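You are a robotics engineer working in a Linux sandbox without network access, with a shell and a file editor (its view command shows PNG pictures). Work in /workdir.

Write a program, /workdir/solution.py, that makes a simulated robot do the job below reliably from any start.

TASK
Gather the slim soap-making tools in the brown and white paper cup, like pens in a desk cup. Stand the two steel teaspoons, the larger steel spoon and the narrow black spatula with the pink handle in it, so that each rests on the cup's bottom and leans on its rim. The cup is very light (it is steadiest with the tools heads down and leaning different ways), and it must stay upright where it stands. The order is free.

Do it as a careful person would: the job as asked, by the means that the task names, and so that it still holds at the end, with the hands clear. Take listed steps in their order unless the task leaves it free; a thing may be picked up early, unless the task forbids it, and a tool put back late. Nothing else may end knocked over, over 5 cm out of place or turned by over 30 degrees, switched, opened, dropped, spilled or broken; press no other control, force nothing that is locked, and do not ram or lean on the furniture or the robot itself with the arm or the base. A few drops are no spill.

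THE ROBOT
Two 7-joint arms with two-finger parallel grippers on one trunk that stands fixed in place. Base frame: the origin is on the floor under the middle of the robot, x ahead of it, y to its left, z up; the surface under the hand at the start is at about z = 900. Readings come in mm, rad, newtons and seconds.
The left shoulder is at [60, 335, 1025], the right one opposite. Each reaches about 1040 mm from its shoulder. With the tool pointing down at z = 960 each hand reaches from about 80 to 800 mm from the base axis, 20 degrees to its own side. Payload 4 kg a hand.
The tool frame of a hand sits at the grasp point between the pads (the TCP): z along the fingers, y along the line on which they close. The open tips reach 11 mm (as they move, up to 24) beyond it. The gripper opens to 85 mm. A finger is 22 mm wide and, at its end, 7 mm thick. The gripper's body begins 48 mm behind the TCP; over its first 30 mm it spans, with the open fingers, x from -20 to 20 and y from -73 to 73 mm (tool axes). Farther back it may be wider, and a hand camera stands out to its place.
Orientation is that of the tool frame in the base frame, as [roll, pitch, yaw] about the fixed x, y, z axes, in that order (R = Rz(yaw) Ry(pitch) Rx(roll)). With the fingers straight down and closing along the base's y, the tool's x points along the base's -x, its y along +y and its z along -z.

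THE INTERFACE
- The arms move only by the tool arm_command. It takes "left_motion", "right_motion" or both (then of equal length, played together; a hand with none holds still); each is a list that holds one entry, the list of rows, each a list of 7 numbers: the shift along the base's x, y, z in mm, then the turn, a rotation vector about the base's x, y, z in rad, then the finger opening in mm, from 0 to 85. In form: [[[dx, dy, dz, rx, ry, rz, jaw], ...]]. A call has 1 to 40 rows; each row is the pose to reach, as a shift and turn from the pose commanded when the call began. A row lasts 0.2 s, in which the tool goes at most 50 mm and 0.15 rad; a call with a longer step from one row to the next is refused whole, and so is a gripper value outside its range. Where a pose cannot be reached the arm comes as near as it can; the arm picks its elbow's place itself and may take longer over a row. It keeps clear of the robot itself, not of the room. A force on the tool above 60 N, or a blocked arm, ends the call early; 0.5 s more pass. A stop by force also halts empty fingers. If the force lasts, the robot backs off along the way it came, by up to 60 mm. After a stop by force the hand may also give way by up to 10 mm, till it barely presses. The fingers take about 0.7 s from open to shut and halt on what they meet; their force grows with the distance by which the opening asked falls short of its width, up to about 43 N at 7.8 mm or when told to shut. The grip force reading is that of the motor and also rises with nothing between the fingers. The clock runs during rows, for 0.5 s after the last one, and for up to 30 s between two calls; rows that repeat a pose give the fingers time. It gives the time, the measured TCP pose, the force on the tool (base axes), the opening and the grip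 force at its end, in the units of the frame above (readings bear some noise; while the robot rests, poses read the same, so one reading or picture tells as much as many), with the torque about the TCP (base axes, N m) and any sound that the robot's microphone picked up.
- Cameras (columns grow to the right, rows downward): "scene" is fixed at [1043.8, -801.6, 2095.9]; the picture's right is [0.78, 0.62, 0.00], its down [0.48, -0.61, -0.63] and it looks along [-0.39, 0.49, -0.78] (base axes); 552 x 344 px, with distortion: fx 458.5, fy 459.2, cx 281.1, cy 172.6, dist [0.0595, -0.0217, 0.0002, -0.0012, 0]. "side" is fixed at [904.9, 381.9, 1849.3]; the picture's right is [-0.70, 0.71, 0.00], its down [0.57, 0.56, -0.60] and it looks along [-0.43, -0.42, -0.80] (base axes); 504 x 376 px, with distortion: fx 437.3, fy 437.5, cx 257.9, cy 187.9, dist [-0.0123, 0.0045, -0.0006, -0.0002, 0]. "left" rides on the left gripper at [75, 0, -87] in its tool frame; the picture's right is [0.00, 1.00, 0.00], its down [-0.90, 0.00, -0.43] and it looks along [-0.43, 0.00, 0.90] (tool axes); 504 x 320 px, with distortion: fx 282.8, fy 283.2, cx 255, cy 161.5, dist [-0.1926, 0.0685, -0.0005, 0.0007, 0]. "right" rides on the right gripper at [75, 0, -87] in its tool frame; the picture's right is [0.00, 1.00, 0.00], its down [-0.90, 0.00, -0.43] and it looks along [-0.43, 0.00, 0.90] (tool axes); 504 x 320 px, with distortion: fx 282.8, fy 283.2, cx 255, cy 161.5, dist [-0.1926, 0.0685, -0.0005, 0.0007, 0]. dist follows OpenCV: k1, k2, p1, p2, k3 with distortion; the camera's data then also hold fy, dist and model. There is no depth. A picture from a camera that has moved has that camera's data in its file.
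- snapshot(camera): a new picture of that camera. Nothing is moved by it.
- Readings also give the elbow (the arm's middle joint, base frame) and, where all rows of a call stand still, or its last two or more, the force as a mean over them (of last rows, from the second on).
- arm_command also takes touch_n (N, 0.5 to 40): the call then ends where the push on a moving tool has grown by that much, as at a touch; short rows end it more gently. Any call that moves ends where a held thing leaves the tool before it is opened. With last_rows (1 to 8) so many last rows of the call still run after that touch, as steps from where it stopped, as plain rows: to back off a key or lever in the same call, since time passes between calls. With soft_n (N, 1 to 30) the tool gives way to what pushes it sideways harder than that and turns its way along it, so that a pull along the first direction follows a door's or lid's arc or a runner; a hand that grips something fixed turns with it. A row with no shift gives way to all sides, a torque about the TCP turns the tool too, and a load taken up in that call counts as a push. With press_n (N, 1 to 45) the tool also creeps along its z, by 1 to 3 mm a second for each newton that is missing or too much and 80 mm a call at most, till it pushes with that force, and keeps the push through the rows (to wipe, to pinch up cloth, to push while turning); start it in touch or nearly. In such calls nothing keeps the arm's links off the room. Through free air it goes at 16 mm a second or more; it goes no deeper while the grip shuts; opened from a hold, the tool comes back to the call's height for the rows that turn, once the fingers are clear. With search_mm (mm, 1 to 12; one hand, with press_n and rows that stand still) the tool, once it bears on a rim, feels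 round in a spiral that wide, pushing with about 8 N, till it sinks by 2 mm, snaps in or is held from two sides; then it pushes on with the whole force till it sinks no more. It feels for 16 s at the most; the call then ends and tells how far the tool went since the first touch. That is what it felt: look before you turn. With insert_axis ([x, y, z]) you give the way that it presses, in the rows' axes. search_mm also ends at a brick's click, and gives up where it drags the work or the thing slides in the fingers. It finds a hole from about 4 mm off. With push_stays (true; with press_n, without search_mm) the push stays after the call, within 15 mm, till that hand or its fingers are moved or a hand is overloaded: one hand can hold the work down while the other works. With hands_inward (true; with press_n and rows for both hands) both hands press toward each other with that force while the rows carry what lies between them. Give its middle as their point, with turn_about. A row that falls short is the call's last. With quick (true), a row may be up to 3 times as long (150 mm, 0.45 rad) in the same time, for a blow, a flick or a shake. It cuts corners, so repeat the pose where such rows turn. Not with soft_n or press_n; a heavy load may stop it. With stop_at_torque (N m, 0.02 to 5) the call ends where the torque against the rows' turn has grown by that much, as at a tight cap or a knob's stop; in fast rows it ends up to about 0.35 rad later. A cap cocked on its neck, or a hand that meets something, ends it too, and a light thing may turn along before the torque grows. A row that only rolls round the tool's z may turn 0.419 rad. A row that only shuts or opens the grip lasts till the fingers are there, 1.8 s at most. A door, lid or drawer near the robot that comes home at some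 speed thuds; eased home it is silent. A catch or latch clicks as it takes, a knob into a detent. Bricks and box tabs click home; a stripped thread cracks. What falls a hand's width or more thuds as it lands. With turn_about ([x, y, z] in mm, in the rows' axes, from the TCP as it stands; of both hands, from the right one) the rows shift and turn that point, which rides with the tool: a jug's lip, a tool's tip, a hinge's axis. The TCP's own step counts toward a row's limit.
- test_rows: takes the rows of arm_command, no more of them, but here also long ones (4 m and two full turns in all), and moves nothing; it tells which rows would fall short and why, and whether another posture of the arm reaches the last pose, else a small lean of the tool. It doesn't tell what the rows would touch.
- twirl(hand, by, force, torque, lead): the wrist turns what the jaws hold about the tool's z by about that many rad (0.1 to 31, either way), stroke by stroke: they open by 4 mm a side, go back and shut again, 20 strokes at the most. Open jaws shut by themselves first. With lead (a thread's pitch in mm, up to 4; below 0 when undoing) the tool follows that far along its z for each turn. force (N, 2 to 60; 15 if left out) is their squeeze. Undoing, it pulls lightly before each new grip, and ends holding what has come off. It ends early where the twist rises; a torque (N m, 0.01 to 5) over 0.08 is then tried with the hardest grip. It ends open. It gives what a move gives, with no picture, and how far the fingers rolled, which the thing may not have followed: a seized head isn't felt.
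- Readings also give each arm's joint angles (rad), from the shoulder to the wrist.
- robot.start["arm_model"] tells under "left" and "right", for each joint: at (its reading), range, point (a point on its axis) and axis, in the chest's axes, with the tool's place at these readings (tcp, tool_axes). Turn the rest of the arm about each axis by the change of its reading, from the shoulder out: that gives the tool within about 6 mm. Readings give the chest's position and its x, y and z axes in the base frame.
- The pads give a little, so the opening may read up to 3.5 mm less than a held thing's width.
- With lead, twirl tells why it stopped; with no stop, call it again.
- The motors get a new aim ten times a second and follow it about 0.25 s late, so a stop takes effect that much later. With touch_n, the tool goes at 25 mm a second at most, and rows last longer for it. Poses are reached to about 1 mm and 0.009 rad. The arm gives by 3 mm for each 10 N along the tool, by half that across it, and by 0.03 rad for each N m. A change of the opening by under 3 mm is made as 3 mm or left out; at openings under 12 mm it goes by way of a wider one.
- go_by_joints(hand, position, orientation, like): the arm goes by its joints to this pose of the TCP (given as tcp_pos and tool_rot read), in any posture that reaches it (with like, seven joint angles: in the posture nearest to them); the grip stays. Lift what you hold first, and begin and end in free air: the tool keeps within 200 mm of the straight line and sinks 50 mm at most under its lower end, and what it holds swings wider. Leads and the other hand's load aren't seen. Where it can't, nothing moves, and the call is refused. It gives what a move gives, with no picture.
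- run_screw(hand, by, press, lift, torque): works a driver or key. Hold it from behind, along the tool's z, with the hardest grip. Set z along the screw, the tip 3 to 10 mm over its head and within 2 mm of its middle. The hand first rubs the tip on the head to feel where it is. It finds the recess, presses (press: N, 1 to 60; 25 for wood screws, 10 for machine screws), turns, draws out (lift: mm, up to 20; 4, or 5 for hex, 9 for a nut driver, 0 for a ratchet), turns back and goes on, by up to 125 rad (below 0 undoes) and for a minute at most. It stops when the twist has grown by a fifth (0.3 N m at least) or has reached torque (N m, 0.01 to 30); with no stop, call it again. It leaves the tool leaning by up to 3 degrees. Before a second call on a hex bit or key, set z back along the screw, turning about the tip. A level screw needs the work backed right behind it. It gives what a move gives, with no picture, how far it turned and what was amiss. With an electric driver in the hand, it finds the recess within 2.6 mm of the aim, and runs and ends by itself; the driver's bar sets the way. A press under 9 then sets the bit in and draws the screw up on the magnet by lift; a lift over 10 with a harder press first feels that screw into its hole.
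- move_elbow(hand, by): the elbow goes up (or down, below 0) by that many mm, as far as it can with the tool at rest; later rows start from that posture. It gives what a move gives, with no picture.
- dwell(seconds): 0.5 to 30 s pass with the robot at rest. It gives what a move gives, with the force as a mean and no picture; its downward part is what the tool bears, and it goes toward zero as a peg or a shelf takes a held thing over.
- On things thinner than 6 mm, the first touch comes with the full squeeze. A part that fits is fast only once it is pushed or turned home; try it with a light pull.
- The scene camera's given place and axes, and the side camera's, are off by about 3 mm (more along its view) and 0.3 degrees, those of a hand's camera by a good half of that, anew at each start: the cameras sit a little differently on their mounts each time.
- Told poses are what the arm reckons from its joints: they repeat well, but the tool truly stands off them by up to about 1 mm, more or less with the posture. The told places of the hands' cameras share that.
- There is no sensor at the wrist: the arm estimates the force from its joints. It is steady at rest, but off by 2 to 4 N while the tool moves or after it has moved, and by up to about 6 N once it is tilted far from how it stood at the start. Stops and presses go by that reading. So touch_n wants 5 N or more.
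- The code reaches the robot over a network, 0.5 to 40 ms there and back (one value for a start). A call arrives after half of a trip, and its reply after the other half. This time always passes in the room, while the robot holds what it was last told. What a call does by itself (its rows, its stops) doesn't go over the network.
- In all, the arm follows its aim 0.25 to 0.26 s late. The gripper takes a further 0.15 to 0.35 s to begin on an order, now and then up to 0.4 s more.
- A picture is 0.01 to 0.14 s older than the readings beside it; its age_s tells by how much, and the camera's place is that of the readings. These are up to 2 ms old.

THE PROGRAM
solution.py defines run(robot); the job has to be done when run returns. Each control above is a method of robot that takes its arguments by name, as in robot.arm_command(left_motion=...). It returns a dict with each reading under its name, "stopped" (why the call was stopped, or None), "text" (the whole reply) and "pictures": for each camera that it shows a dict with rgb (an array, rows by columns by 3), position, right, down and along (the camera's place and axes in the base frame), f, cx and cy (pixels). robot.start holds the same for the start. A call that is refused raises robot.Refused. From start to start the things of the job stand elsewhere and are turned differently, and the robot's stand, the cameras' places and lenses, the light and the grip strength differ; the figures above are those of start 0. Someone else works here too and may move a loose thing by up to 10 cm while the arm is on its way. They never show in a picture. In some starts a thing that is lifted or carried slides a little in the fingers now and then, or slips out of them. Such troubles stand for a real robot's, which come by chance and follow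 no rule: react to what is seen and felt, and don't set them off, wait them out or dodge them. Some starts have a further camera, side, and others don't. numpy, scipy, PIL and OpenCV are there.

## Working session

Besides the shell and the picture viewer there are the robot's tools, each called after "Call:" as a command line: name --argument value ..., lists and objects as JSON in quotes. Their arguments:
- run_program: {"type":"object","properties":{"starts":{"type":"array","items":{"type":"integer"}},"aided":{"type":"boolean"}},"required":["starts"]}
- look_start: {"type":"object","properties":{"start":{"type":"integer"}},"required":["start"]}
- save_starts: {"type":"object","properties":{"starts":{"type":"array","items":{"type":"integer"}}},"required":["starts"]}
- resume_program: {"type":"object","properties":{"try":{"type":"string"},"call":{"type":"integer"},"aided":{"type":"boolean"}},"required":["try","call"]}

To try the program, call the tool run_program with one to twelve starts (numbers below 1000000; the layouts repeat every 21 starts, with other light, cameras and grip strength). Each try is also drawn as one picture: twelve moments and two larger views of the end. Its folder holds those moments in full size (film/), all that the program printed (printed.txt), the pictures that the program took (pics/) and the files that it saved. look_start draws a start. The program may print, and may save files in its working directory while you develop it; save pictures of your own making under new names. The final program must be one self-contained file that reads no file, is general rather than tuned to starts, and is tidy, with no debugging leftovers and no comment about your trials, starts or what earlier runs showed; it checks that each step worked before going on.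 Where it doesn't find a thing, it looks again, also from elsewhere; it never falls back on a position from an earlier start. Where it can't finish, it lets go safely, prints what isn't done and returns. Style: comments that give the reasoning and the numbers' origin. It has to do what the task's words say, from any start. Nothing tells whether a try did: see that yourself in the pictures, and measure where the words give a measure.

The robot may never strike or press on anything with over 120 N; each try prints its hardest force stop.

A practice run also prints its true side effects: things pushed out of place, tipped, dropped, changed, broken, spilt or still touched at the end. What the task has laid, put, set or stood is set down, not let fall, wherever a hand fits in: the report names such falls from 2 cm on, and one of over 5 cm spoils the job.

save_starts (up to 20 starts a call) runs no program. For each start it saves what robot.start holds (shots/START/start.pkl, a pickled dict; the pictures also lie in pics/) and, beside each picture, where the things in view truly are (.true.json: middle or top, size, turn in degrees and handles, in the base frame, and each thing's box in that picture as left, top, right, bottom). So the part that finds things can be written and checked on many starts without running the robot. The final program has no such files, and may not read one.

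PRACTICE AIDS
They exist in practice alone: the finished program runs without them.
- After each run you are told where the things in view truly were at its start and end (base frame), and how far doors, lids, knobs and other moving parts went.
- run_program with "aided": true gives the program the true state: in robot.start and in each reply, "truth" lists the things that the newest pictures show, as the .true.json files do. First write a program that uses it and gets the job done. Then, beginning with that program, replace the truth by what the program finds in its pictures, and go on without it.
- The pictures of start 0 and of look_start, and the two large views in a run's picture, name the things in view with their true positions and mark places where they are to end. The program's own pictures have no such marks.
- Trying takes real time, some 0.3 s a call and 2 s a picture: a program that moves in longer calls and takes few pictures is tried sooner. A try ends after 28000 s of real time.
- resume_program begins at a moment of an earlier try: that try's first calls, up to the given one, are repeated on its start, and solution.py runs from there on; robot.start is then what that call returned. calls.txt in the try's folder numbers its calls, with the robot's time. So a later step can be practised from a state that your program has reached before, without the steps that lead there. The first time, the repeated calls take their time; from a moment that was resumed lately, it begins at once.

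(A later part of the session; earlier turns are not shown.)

```bash
cd /workdir/dev; ls; wc -l a_shapes.py b_vision.py c_arm.py d_plan.py e_job.py z_dev.py; cat build.sh; cat a_shapes.py
```

```text
a_shapes.py
b_old.txt
b_vision.py
build.sh
c_arm.py
common.py
core.py
d_plan.py
data.py
e_job.py
ed.py
exp1.py
exp2.py
exp3.py
exp4.py
exp5.py
exp_base.py
geo0.py
good_017.py
held.py
kin0.py
lg.py
lg.sh
m.png
m2.png
mont.py
o1.txt
o2.txt
opt.py
opt2.py
opt3.py
opt4.py
reach.py
scenes0.png
scenes1.png
t1.py
t10.py
t11.py
t12.py
t13.py
t14.py
t15.py
t16.py
t17.py
t18.py
t19.py
t2.py
t20.py
t21.py
t22.py
t23.py
t24.py
t25.py
t26.py
t27.py
t28.py
t3.py
t30.py
t31.py
t4.py
t5.py
t6.py
t7.py
t8.py
t9.py
tol.py
v0.py
v1
z_dev.py
  154 a_shapes.py
  257 b_vision.py
  220 c_arm.py
  348 d_plan.py
  397 e_job.py
   83 z_dev.py
 1459 total
cd /workdir/dev; cat a_shapes.py b_vision.py c_arm.py d_plan.py e_job.py > core.py; cat core.py z_dev.py > ../solution.py
import cv2
import numpy as np
from scipy import ndimage
from scipy.spatial import cKDTree
from scipy.spatial.transform import Rotation as Rot

TABLE = 900.0
UP = np.array([0.0, 0.0, 1.0])
CAMERA_PLACE = np.array([75.0, 0.0, -87.0])
CAMERA_AXES = np.array([[0, 1, 0], [-0.902, 0, -0.431], [-0.431, 0, 0.902]])
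PAD_CLEAR = 0.5
PICK_JAW = 26
TOUCH_BACK = 0.7
MEET_JAW = 36
REGRASP_COST = 3.0
FIRST_PLAY = (2.0, 1.0, 1.0, 8, 5, 1.5)
SECOND_PLAY = (3.0, 2.5, 1.5, 1, 1.5, 4)


def unit(v):
    return v / np.linalg.norm(v, axis=-1, keepdims=True)


def heading(azimuth):
    """Level unit vector(s) for an azimuth in degrees."""
    a = np.radians(azimuth)
    return np.stack([np.cos(a), np.sin(a), 0 * a], -1)


def bearing(v):
    return np.degrees(np.arctan2(v[..., 1], v[..., 0]))


def wrap(degrees):
    return (degrees + 180) % 360 - 180


def pose(p, R=np.eye(3)):
    """4 x 4 pose(s) from position(s) and rotation matrix or matrices."""
    p = np.asarray(p, float)
    T = np.zeros(np.broadcast_shapes(p.shape[:-1], R.shape[:-2]) + (4, 4))
    T[..., :3, :3], T[..., :3, 3], T[..., 3, 3] = R, p, 1
    return T


def turn(axis, degrees):
    return Rot.from_rotvec(np.radians(degrees)[..., None] * np.eye(3)['xyz'.index(axis)]).as_matrix()


def flat(spot):
    """Pose(s) of a thing that lies on the table at (x, y, azimuth)."""
    spot = np.asarray(spot, float)
    return pose(spot * [1, 1, 0] + TABLE * UP, turn('z', spot[..., 2]))


def apply(T, points):
    return points @ np.swapaxes(T[..., :3, :3], -1, -2) + T[..., None, :3, 3]


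def moved(T, shift):
    return pose(T[..., :3, 3] + shift, T[..., :3, :3])


def backed(hand, mm):
    """A hand's pose drawn back along its fingers."""
    return hand @ pose(-mm * UP)


def rod_distance(points, a, b, radius):
    share = ((points - a) @ (b - a) / ((b - a) @ (b - a))).clip(0, 1)
    return np.linalg.norm(points - a - share[..., None] * (b - a), axis=-1) - radius


def box(x, y, z, step=14):
    """Points on the faces of a box with the given spans."""
    grid = np.stack(np.meshgrid(*[np.linspace(a, b, int((b - a) / step) + 2) for a, b in (x, y, z)], indexing='ij'), -1)
    face = np.ones(grid.shape[:3], bool)
    face[1:-1, 1:-1, 1:-1] = False
    return grid[face]


class Shape:
    """A tool as it lies: x toward its head, z up, origin on the table under its middle."""

    def __init__(self, name, profile, neck, balance, width, thick, hold, over, scale=1.0, hook=0.0, squeezed=1.0):
        self.name, self.width, self.thick, self.over, self.squeezed = name, width, thick, over, squeezed
        self.x, self.half, self.top = np.array(profile, float).T * scale
        self.neck, self.balance = neck * scale, balance * scale
        self.end, self.tip = self.x[0], self.x[-1]
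        self.hold = pose([self.end + hold[0], 0, hold[1]], turn('y', np.array(hold[2])))
        self.rests = [np.eye(4)]
        if profile is SPOON_PROFILE:
            self.rests.append(pose(14.4 * scale * UP, turn('y', np.array(3.5)) @ turn('x', np.array(180.0))))
        self.head = (self.neck + self.tip) / 2
        side = np.c_[self.x, self.half, self.top]
        ring = np.vstack([side - np.c_[hook + 0 * self.x, 0 * side[:, 1:]], side[::-1] * [1, -1, 1]])
        length = np.r_[0, np.cumsum(np.linalg.norm(np.diff(ring, axis=0), axis=1))]
        along = lambda s: np.stack([np.interp(s, length, c) for c in ring.T], -1)
        s = np.linspace(1, length[-1] - 1, 140)
        self.outline = along(s)
        self.outward = unit(np.cross(UP, along(s + 1) - along(s - 1)))
        self.weight = 1 + 3 * np.abs(self.outward[:, 0])

    def across(self, x, share, beyond=0.0):
        """Points at stations x, at a share of the half width and so many mm beyond that."""
        y = np.interp(x, self.x, self.half) * share + beyond
        return np.c_[x, y, np.interp(x, self.x, self.top)]

    def rods(self, T):
        """Handle and head at a pose, each as (end, end, radius)."""
        head = self.half.max()
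        a, b, c, d = apply(T, self.across(np.array([self.end + 4, self.neck, self.neck + head, self.tip - head]), 0))
        return [(a, b, self.half[2] + 2), (c, d, head)]


SPOON_PROFILE = [(-69.5, 0, 2), (-68.5, 3, 2), (-65, 4.2, 2), (-52, 4.1, 1.5), (-42, 3.8, 3), (-30, 3.2, 5.5),
                 (-15, 2.6, 8.7), (0, 2, 11.5), (15, 1.9, 13.5), (23, 2.1, 13), (25.5, 3.2, 12), (28, 6.8, 11),
                 (32, 10.7, 11), (38, 13.45, 11), (45, 14.4, 11), (52, 13.6, 11), (60, 11, 11),
                 (66, 7, 10.5), (69.5, 3, 10.5), (70.3, 0, 10.5)]
SPATULA_PROFILE = [(-117.5, 0, 5), (-116, 4.8, 5), (-111, 8.2, 5), (47.5, 5.5, 5), (51, 14, 3), (53.5, 16.8, 4),
                   (110, 16.8, 4), (115.5, 15, 4), (117.5, 10.5, 4), (117.6, 0, 4)]
TEASPOON = Shape('teaspoon', SPOON_PROFILE, 25, 5, 6.2, 3.5, (11, 1, -2.5), 8)
SPOON = Shape('larger spoon', SPOON_PROFILE, 25, 5, 6.6, 3.7, (22, 1, -2.7), 12, 1.35)
SPATULA = Shape('spatula', SPATULA_PROFILE, 47.5, 20, 12.5, 8, (32, 4, 0), 14, hook=(0, 0, 0, -0.5, 8.5, 8.5, 0, 0, 0, 0), squeezed=0.915)

CUP_HEIGHT, CUP_FLOOR = 112.0, 5.0
CUP_BANDS = ((23, 41), (70, 88))


def cup_wall(azimuth, height):
    """Points on the cup's outside, from its foot's middle."""
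    height = np.asarray(height, float)[..., None]
    return heading(azimuth) * (30.7 + 12.5 * height / CUP_HEIGHT) + height * UP


def finger_boxes(opening):
    """One finger and its linkage as boxes in the tool frame."""
    g = opening / 2
    tip = 24 - 13 * (opening / 85) ** 2
    parts = [((-11, 11), (g, g + 7), (tip - 38, tip)), ((-11, 11), (g + 7, g + 14), (tip - 38, tip - 7)),
             ((-19, 19), (g * 0.6, g + 20), (-50, tip - 37))]
    for t in np.linspace(0, 1, 5):
        y, z = (1 - t) * (g + 30) + t * (62 + g / 4), (1 - t) * (tip - 44) - t * 62
        parts.append(((-14, 14), (y - 18, y), (z - 12, z)))
    return parts


def hand_points(opening, step=40):
    """Points on the gripper, its camera and the wrist, in the tool frame."""
    finger = np.vstack([box(*part, step) for part in finger_boxes(opening)])
    wrist = [heading(np.arange(0, 360, 36.0)) * 44 + z * UP for z in range(-95, -340, -35)]
    return np.vstack([finger, finger * [1, -1, 1], box((-19, 19), (-42, 42), (-92, -48), 45), *wrist,
                      box((64, 100), (-20, 20), (-118, -82), 25), box((44, 80), (-20, 20), (-170, -130), 45),
                      box((-55, -28), (-18, 18), (-120, -78), 45)])
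```

```bash
cd /workdir/dev; cat b_vision.py
```

```text
def climb(score, x, spread, rounds=12, n=120):
    """Maximise score(rows of parameters) by sampling round the best so far."""
    rng = np.random.default_rng(0)
    x, root = np.array(x, float), np.diag(np.array(spread, float))
    for _ in range(rounds):
        tries = x + rng.normal(size=(n, len(x))) @ root.T
        best = tries[np.argsort(-score(tries))[:n // 8]] - x
        root = np.linalg.cholesky(0.8 * best.T @ best / len(best) + 0.2 * root @ root.T)
        x = x + best.mean(0)
    return x, float(score(x[None])[0])


def seen_mean(values, least=0.5):
    """Mean of the values in view (not NaN); it fades where under that share is in view."""
    return np.nansum(values, -1) / np.maximum(np.isfinite(values).sum(-1), least * values.shape[-1])


class View:
    """One picture with its camera. What the hand's own fingers hide reads as NaN."""

    def __init__(self, picture, hand=None, mount=CAMERA_PLACE, fingers=()):
        self.lens = picture
        self.pos = np.array(picture['position']) if hand is None else hand[:3, 3] + hand[:3, :3] @ mount
        self.axes = np.array([picture['right'], picture['down'], picture['along']])
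        rgb = cv2.GaussianBlur(picture['rgb'].astype(np.float32), (0, 0), 0.6) + 8
        hidden = np.zeros(rgb.shape[:2], np.uint8)
        for place, opening in fingers:
            for part in finger_boxes(opening):
                for side in (1, -1):
                    corners = self.project(apply(place, box(*part) * [1, side, 1]))
                    cv2.fillConvexPoly(hidden, cv2.convexHull(corners.round().astype(np.int32)), 1)
        hidden = cv2.dilate(hidden, np.ones((3, 3))) > 0
        rgb /= np.median(rgb[~hidden], axis=0)
        rgb[hidden] = np.nan
        r, g, b = np.log(rgb).transpose(2, 0, 1)
        self.bright = np.log(rgb.mean(2))
        self.green = np.exp(g)
        self.darkest = np.where(hidden, np.nan, cv2.erode(np.nan_to_num(self.bright), np.ones((3, 3)))).astype(np.float32)
        self.brown = np.clip(np.minimum(r - b, 2 * (g - b)), 0, 0.8) * np.clip((r - g) / 0.15, 0, 1)
        self.pink = np.clip(np.minimum(r - g, 2 * (b - g) + 0.2), 0, 0.5)
        self.colour = np.maximum(np.abs(r - g), np.abs(r - b))

    def project(self, points):
        d = (points - self.pos) @ self.axes.T
        z = np.maximum(d[..., 2], 1e-3)
        x, y = d[..., 0] / z, d[..., 1] / z
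        k1, k2, p1, p2, k3 = self.lens['dist']
        r2 = np.minimum(x * x + y * y, 1.8)
        k = 1 + r2 * (k1 + r2 * (k2 + r2 * k3))
        u = self.lens['f'] * (x * k + 2 * p1 * x * y + p2 * (r2 + 2 * x * x)) + self.lens['cx']
        v = self.lens['fy'] * (y * k + 2 * p2 * x * y + p1 * (r2 + 2 * y * y)) + self.lens['cy']
        return np.stack([u, v], -1).clip(-999, 9999).astype(np.float32)

    @staticmethod
    def pixels(image, uv):
        rows = uv.reshape(len(uv), -1, 2)
        return cv2.remap(image, rows, None, cv2.INTER_LINEAR, borderValue=np.nan).reshape(uv.shape[:-1])

    def at(self, image, points):
        return self.pixels(image, self.project(points))

    def profile(self, image, points, outward, offsets):
        """The image so many pixels outward of each point."""
        uv = self.project(points)
        way = self.project(points + outward) - uv
        way /= np.linalg.norm(way, axis=-1, keepdims=True).clip(1e-6)
        return [self.pixels(image, uv + np.float32(k) * way) for k in offsets]


def fit_mount(picture, hand, opening):
    g = opening / 2 - 0.3
    edges = [((10, g + 1.5, 9.2), (10, g + 6, 9.2), (0, 0, 1), 8), ((8, g, 9.2), (-7, g, 9.2), (0, -1, 0), 8),
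             ((-10, g, 5), (-10, g, -24), (0, -1, 0), 10), ((10, g + 7, 8), (10, g + 7, 2), (0, 1, 0), 4),
             ((-10, g + 1, -26.5), (-10, g + 3, -26.5), (0, 0, -1), 4)]
    points = np.vstack([np.linspace(a, b, n) * [1, s, 1] for a, b, _, n in edges for s in (1, -1)])
    outward = np.vstack([np.tile(o, (n, 1)) * [1, s, 1] for _, _, o, n in edges for s in (1, -1)]) @ hand[:3, :3].T
    view, error = View(picture, hand), np.zeros(3)

    def score(shifts):
        inner, outer = view.profile(view.bright, apply(hand, points - shifts[:, None]), outward, (-width, width))
        return seen_mean(np.tanh((outer - inner) / 0.7))

    for width, spread in ((4, 2.5), (1, 0.7)):
        error, _ = climb(score, error, [spread] * 3)
    return CAMERA_PLACE + error


def body_parts(view, shape, poses):
    """For handle and head: how much darker than the table on both sides they are, station by station."""
    at = lambda image, points: view.at(image, apply(poses, points))
    parts = []
    for x, shares, gap in ((np.linspace(shape.end + 4, shape.neck - 12, 14), (-0.5, 0.5), 7),
                           (np.linspace(shape.neck + 7, shape.tip - 5, 7), (-0.8, -0.4, 0.4, 0.8), 9)):
        inside = np.tanh(np.array([at(view.darkest, shape.across(x, s)) for s in shares]) / -0.5).mean(0)
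        outside = np.minimum(*[at(view.bright, shape.across(x, s, s * gap)) for s in (1, -1)])
        parts.append(inside + (outside + 0.15).clip(-1, 0))
    return parts


def body_score(view, shape, poses):
    """How well a whole dark body of this shape, with bare table round it, shows at each pose."""
    at = lambda image, points: view.at(image, apply(poses, points))
    handle, head = [seen_mean(part, 0.8).clip(1e-3) for part in body_parts(view, shape, poses)]
    ends = at(view.bright, shape.across(np.array([shape.end - 7, shape.tip + 8, shape.end - 14, shape.tip + 15]), 0))
    pink = seen_mean(at(view.pink, shape.across(np.linspace(shape.end + 8, shape.neck - 5, 12), 0)))
    return np.sqrt(handle * head) + np.nan_to_num((ends + 0.3).clip(-1, 0), nan=-0.3).mean(-1) \
        + (0.6 * pink - 0.2 if shape is SPATULA else -2 * pink)


def edges(view, shape, poses, width):
    """For each point of the outline, how well it lies on an edge that has calm background outside it."""
    points, outward = apply(poses, shape.outline), shape.outward @ np.swapaxes(poses[:, :3, :3], 1, 2)
    if shape is SPATULA:
        inner, outer = view.profile(view.green, points, outward, (-width, width))
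        return np.tanh(4 * (outer - inner))
    deep, inner, outer, far = view.profile(view.bright, points, outward, (-width - 1.5, -width, width, width + 2))
    step = np.tanh((outer - inner) / 0.3)
    return 0.9 * np.maximum(np.abs(step), 0.7 * np.tanh(np.abs(outer - deep) / 0.3)) + 0.1 * step \
        - 0.2 * width * np.tanh(np.abs(far - outer) / 0.3)


def edge_score(view, shape, poses, width):
    return np.nan_to_num(edges(view, shape, poses, width), nan=0.2) @ shape.weight / shape.weight.sum()


def fit_tool(view, shape, rest, spot, spread=5.0):
    """The tool's (x, y, azimuth) near a guess, also where only part of it shows, and how sure that is."""
    score = lambda spots, width: edge_score(view, shape, flat(spots) @ rest, width)
    tries = spot + np.random.default_rng(0).normal(size=(int(60 * spread ** 2), 3)) * [spread, spread, 0.7 * spread]
    fits = []
    for spot in tries[np.argsort(-score(tries, 2))[:int(spread)]]:
        spot, _ = climb(lambda spots: score(spots, 1.5), spot, [2, 2, 1], 6, 96)
        fits.append(climb(lambda spots: score(spots, 1), spot, [0.7, 0.7, 0.4], 6, 64))
    spot = max(fits, key=lambda fit: fit[1])[0]
    return spot, float(seen_mean(edges(view, shape, flat([spot]) @ rest, 1.5), 0.3)[0])


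def fit_rest(views, shape, spot):
    """Whether a spoon lies face up or down, by the parallax between views: its (rest, spot)."""
    fits = []
    for rest in shape.rests:
        place = fit_tool(views[-1], shape, rest, spot)[0]
        for width in (2.5, 1.5):
            place, fit = climb(lambda spots: sum(edge_score(view, shape, flat(spots) @ rest, width) for view in views),
                               place, [width, width, width / 2], 6, 96)
        fits.append((fit, rest, place))
    return max(fits, key=lambda fit: fit[0])[1:]


def fit_held(view, shape, hand, grasp, play):
    """The grasp as a view shows it. Play is how far the tool tends to shift along and turn about its axes, at the pads."""
    pivot = pose(apply(grasp, np.array([[0, 0, 14]]))[0])
    play = np.array(play, float)

    def grasps(x):
        x = x * play
        return pivot @ pose(x[:, :3], Rot.from_rotvec(x[:, 3:], degrees=True).as_matrix()) @ np.linalg.inv(pivot) @ grasp

    def score(x):
        poses = hand @ np.linalg.inv(grasps(x)) @ np.diag([1, shape.squeezed, 1, 1])
        return edge_score(view, shape, poses, width) - 0.01 * (x ** 2).sum(1)

    x = np.zeros(6)
    for width, share in ((3, 1.2), (1.8, 0.5), (1, 0.25)):
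        x, _ = climb(score, x, [share] * 6, 10, 160)
    return grasps(x[None])[0]


def table_grid(step):
    x, y = np.meshgrid(np.arange(150, 1250, step), np.arange(-850, 850, step), indexing='ij')
    return np.stack([x, y, 0 * x + TABLE], -1).astype(float)


def find_tools(view):
    """What may be tools in one view, as (sureness, shape, spot): a dark head first, then a handle in any direction."""
    grid = table_grid(3)
    dark = np.nan_to_num(-view.at(view.darkest, grid + 8 * UP)).clip(0, 0.8)
    blob = ndimage.gaussian_filter(dark, 3) - ndimage.gaussian_filter(dark, 11)
    peaks = (blob == ndimage.maximum_filter(blob, 9)) & (blob > 0.12)
    azimuth = np.arange(0, 360, 3.0)
    found = []
    for head in grid[peaks][np.argsort(-blob[peaks])[:40]]:
        for shape in (TEASPOON, SPOON, SPATULA):
            spots = np.vstack([(head - heading(azimuth) * (shape.head + slide)) * [1, 1, 0] + azimuth[:, None] * UP
                               for slide in ((-18, -6, 6, 18) if shape is SPATULA else (-5, 5))])
            scores = body_score(view, shape, flat(spots))
            if scores.max() > 0.25:
                spot, _ = climb(lambda s: body_score(view, shape, flat(s)), spots[scores.argmax()], [4, 4, 3], 5)
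                spot, quality = fit_tool(view, shape, shape.rests[0], spot, 1.5)
                found.append((float(body_score(view, shape, flat([spot]))[0]) + quality, shape, spot))
    return found


def cup_score(view, places):
    """How well the brown and white bands of a cup that stands at each (x, y) show."""
    foot = np.c_[places[:, :2], np.full(len(places), TABLE)]
    azimuth = bearing(view.pos - foot)[:, None] + np.linspace(-50, 50, 7)
    at = lambda height: view.at(view.brown, foot[:, None] + cup_wall(azimuth, height))
    brown = np.minimum(at(32), at(79))
    white = np.maximum(at(55.5), at(101))
    return seen_mean(brown.clip(0, 0.5) - white, 0.8) / 0.5


def find_cup(view):
    """The likeliest place of the cup in one view, as (sureness, (x, y))."""
    grid = table_grid(5).reshape(-1, 3)
    near = view.at(view.brown, (grid + cup_wall(bearing(view.pos - grid), 79))[:, None].reshape(220, -1, 3)).ravel() > 0.2
    if not near.any():
        return 0.0, grid[0, :2]
    places = grid[near][:30000, :2]
    place, sureness = climb(lambda p: cup_score(view, p), places[cup_score(view, places).argmax()], [3, 3], 5, 64)
    return sureness, place


def fit_cup(view, place):
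    """The cup's (x, y) near a guess, from the edges of its bands and the bright line of its rim."""
    around = heading(np.arange(0, 360, 9.0))

    def score(places):
        foot = np.c_[places, np.full(len(places), TABLE)][:, None]
        facing = bearing(view.pos - foot)
        steps = []
        for band in CUP_BANDS:
            for height, way in zip(band, (-1, 1)):
                points = foot + cup_wall(facing + np.linspace(-55, 55, 15), height)
                inner, outer = view.profile(view.brown, points, way * UP, (-width, width))
                steps.append(inner - outer)
        inner, rim, outer = view.profile(view.bright, foot + 43 * around + 111.3 * UP, around, (-2, 0, 2))
        return seen_mean(np.hstack(steps), 0.8) + 0.3 * seen_mean(np.tanh((2 * rim - inner - outer) / 0.2))

    place, _ = climb(lambda p: cup_score(view, p), place, [6, 6], 6, 64)
    for width in (2, 1):
        place, _ = climb(score, place, [width, width], 6, 64)
    return place, float(cup_score(view, place[None])[0])


def new_handle(before, after, cup, tool):
    """How much two like views differ where the tool's handle should now lean on the rim, give or take 40 degrees."""
    shape, axis = tool.shape, np.r_[cup, 0]
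    handle = apply(tool.stands, shape.across(np.linspace(shape.tip - 135, shape.tip - 100, 10), 0))
    points = apply(pose(axis, turn('z', np.arange(-40, 41, 2.0))), handle - axis)
    return float(seen_mean(np.abs(after.at(after.bright, points) - before.at(before.bright, points)).clip(0, 0.3)).max())


def shade(view):
    """How much darker each pixel is than a smooth fit of the bare table's brightness."""
    y, x = np.meshgrid(*[np.linspace(-1, 1, n) for n in view.bright.shape], indexing='ij')
    terms = np.stack([x ** i * y ** j for i in range(3) for j in range(3 - i)], -1)
    grey = view.colour[::6, ::6] < 0.12
    a, b = terms[::6, ::6][grey], view.bright[::6, ::6][grey]
    fit = np.r_[np.percentile(b, 60), np.zeros(5)]
    for scale in (0.3, 0.2, 0.15, 0.1, 0.1, 0.08, 0.08):
        weight = np.exp(-((b - a @ fit) / scale) ** 2 / 2)
        fit = np.linalg.lstsq(a * weight[:, None], b * weight, rcond=None)[0]
    return (terms @ fit - view.bright).astype(np.float32)
```

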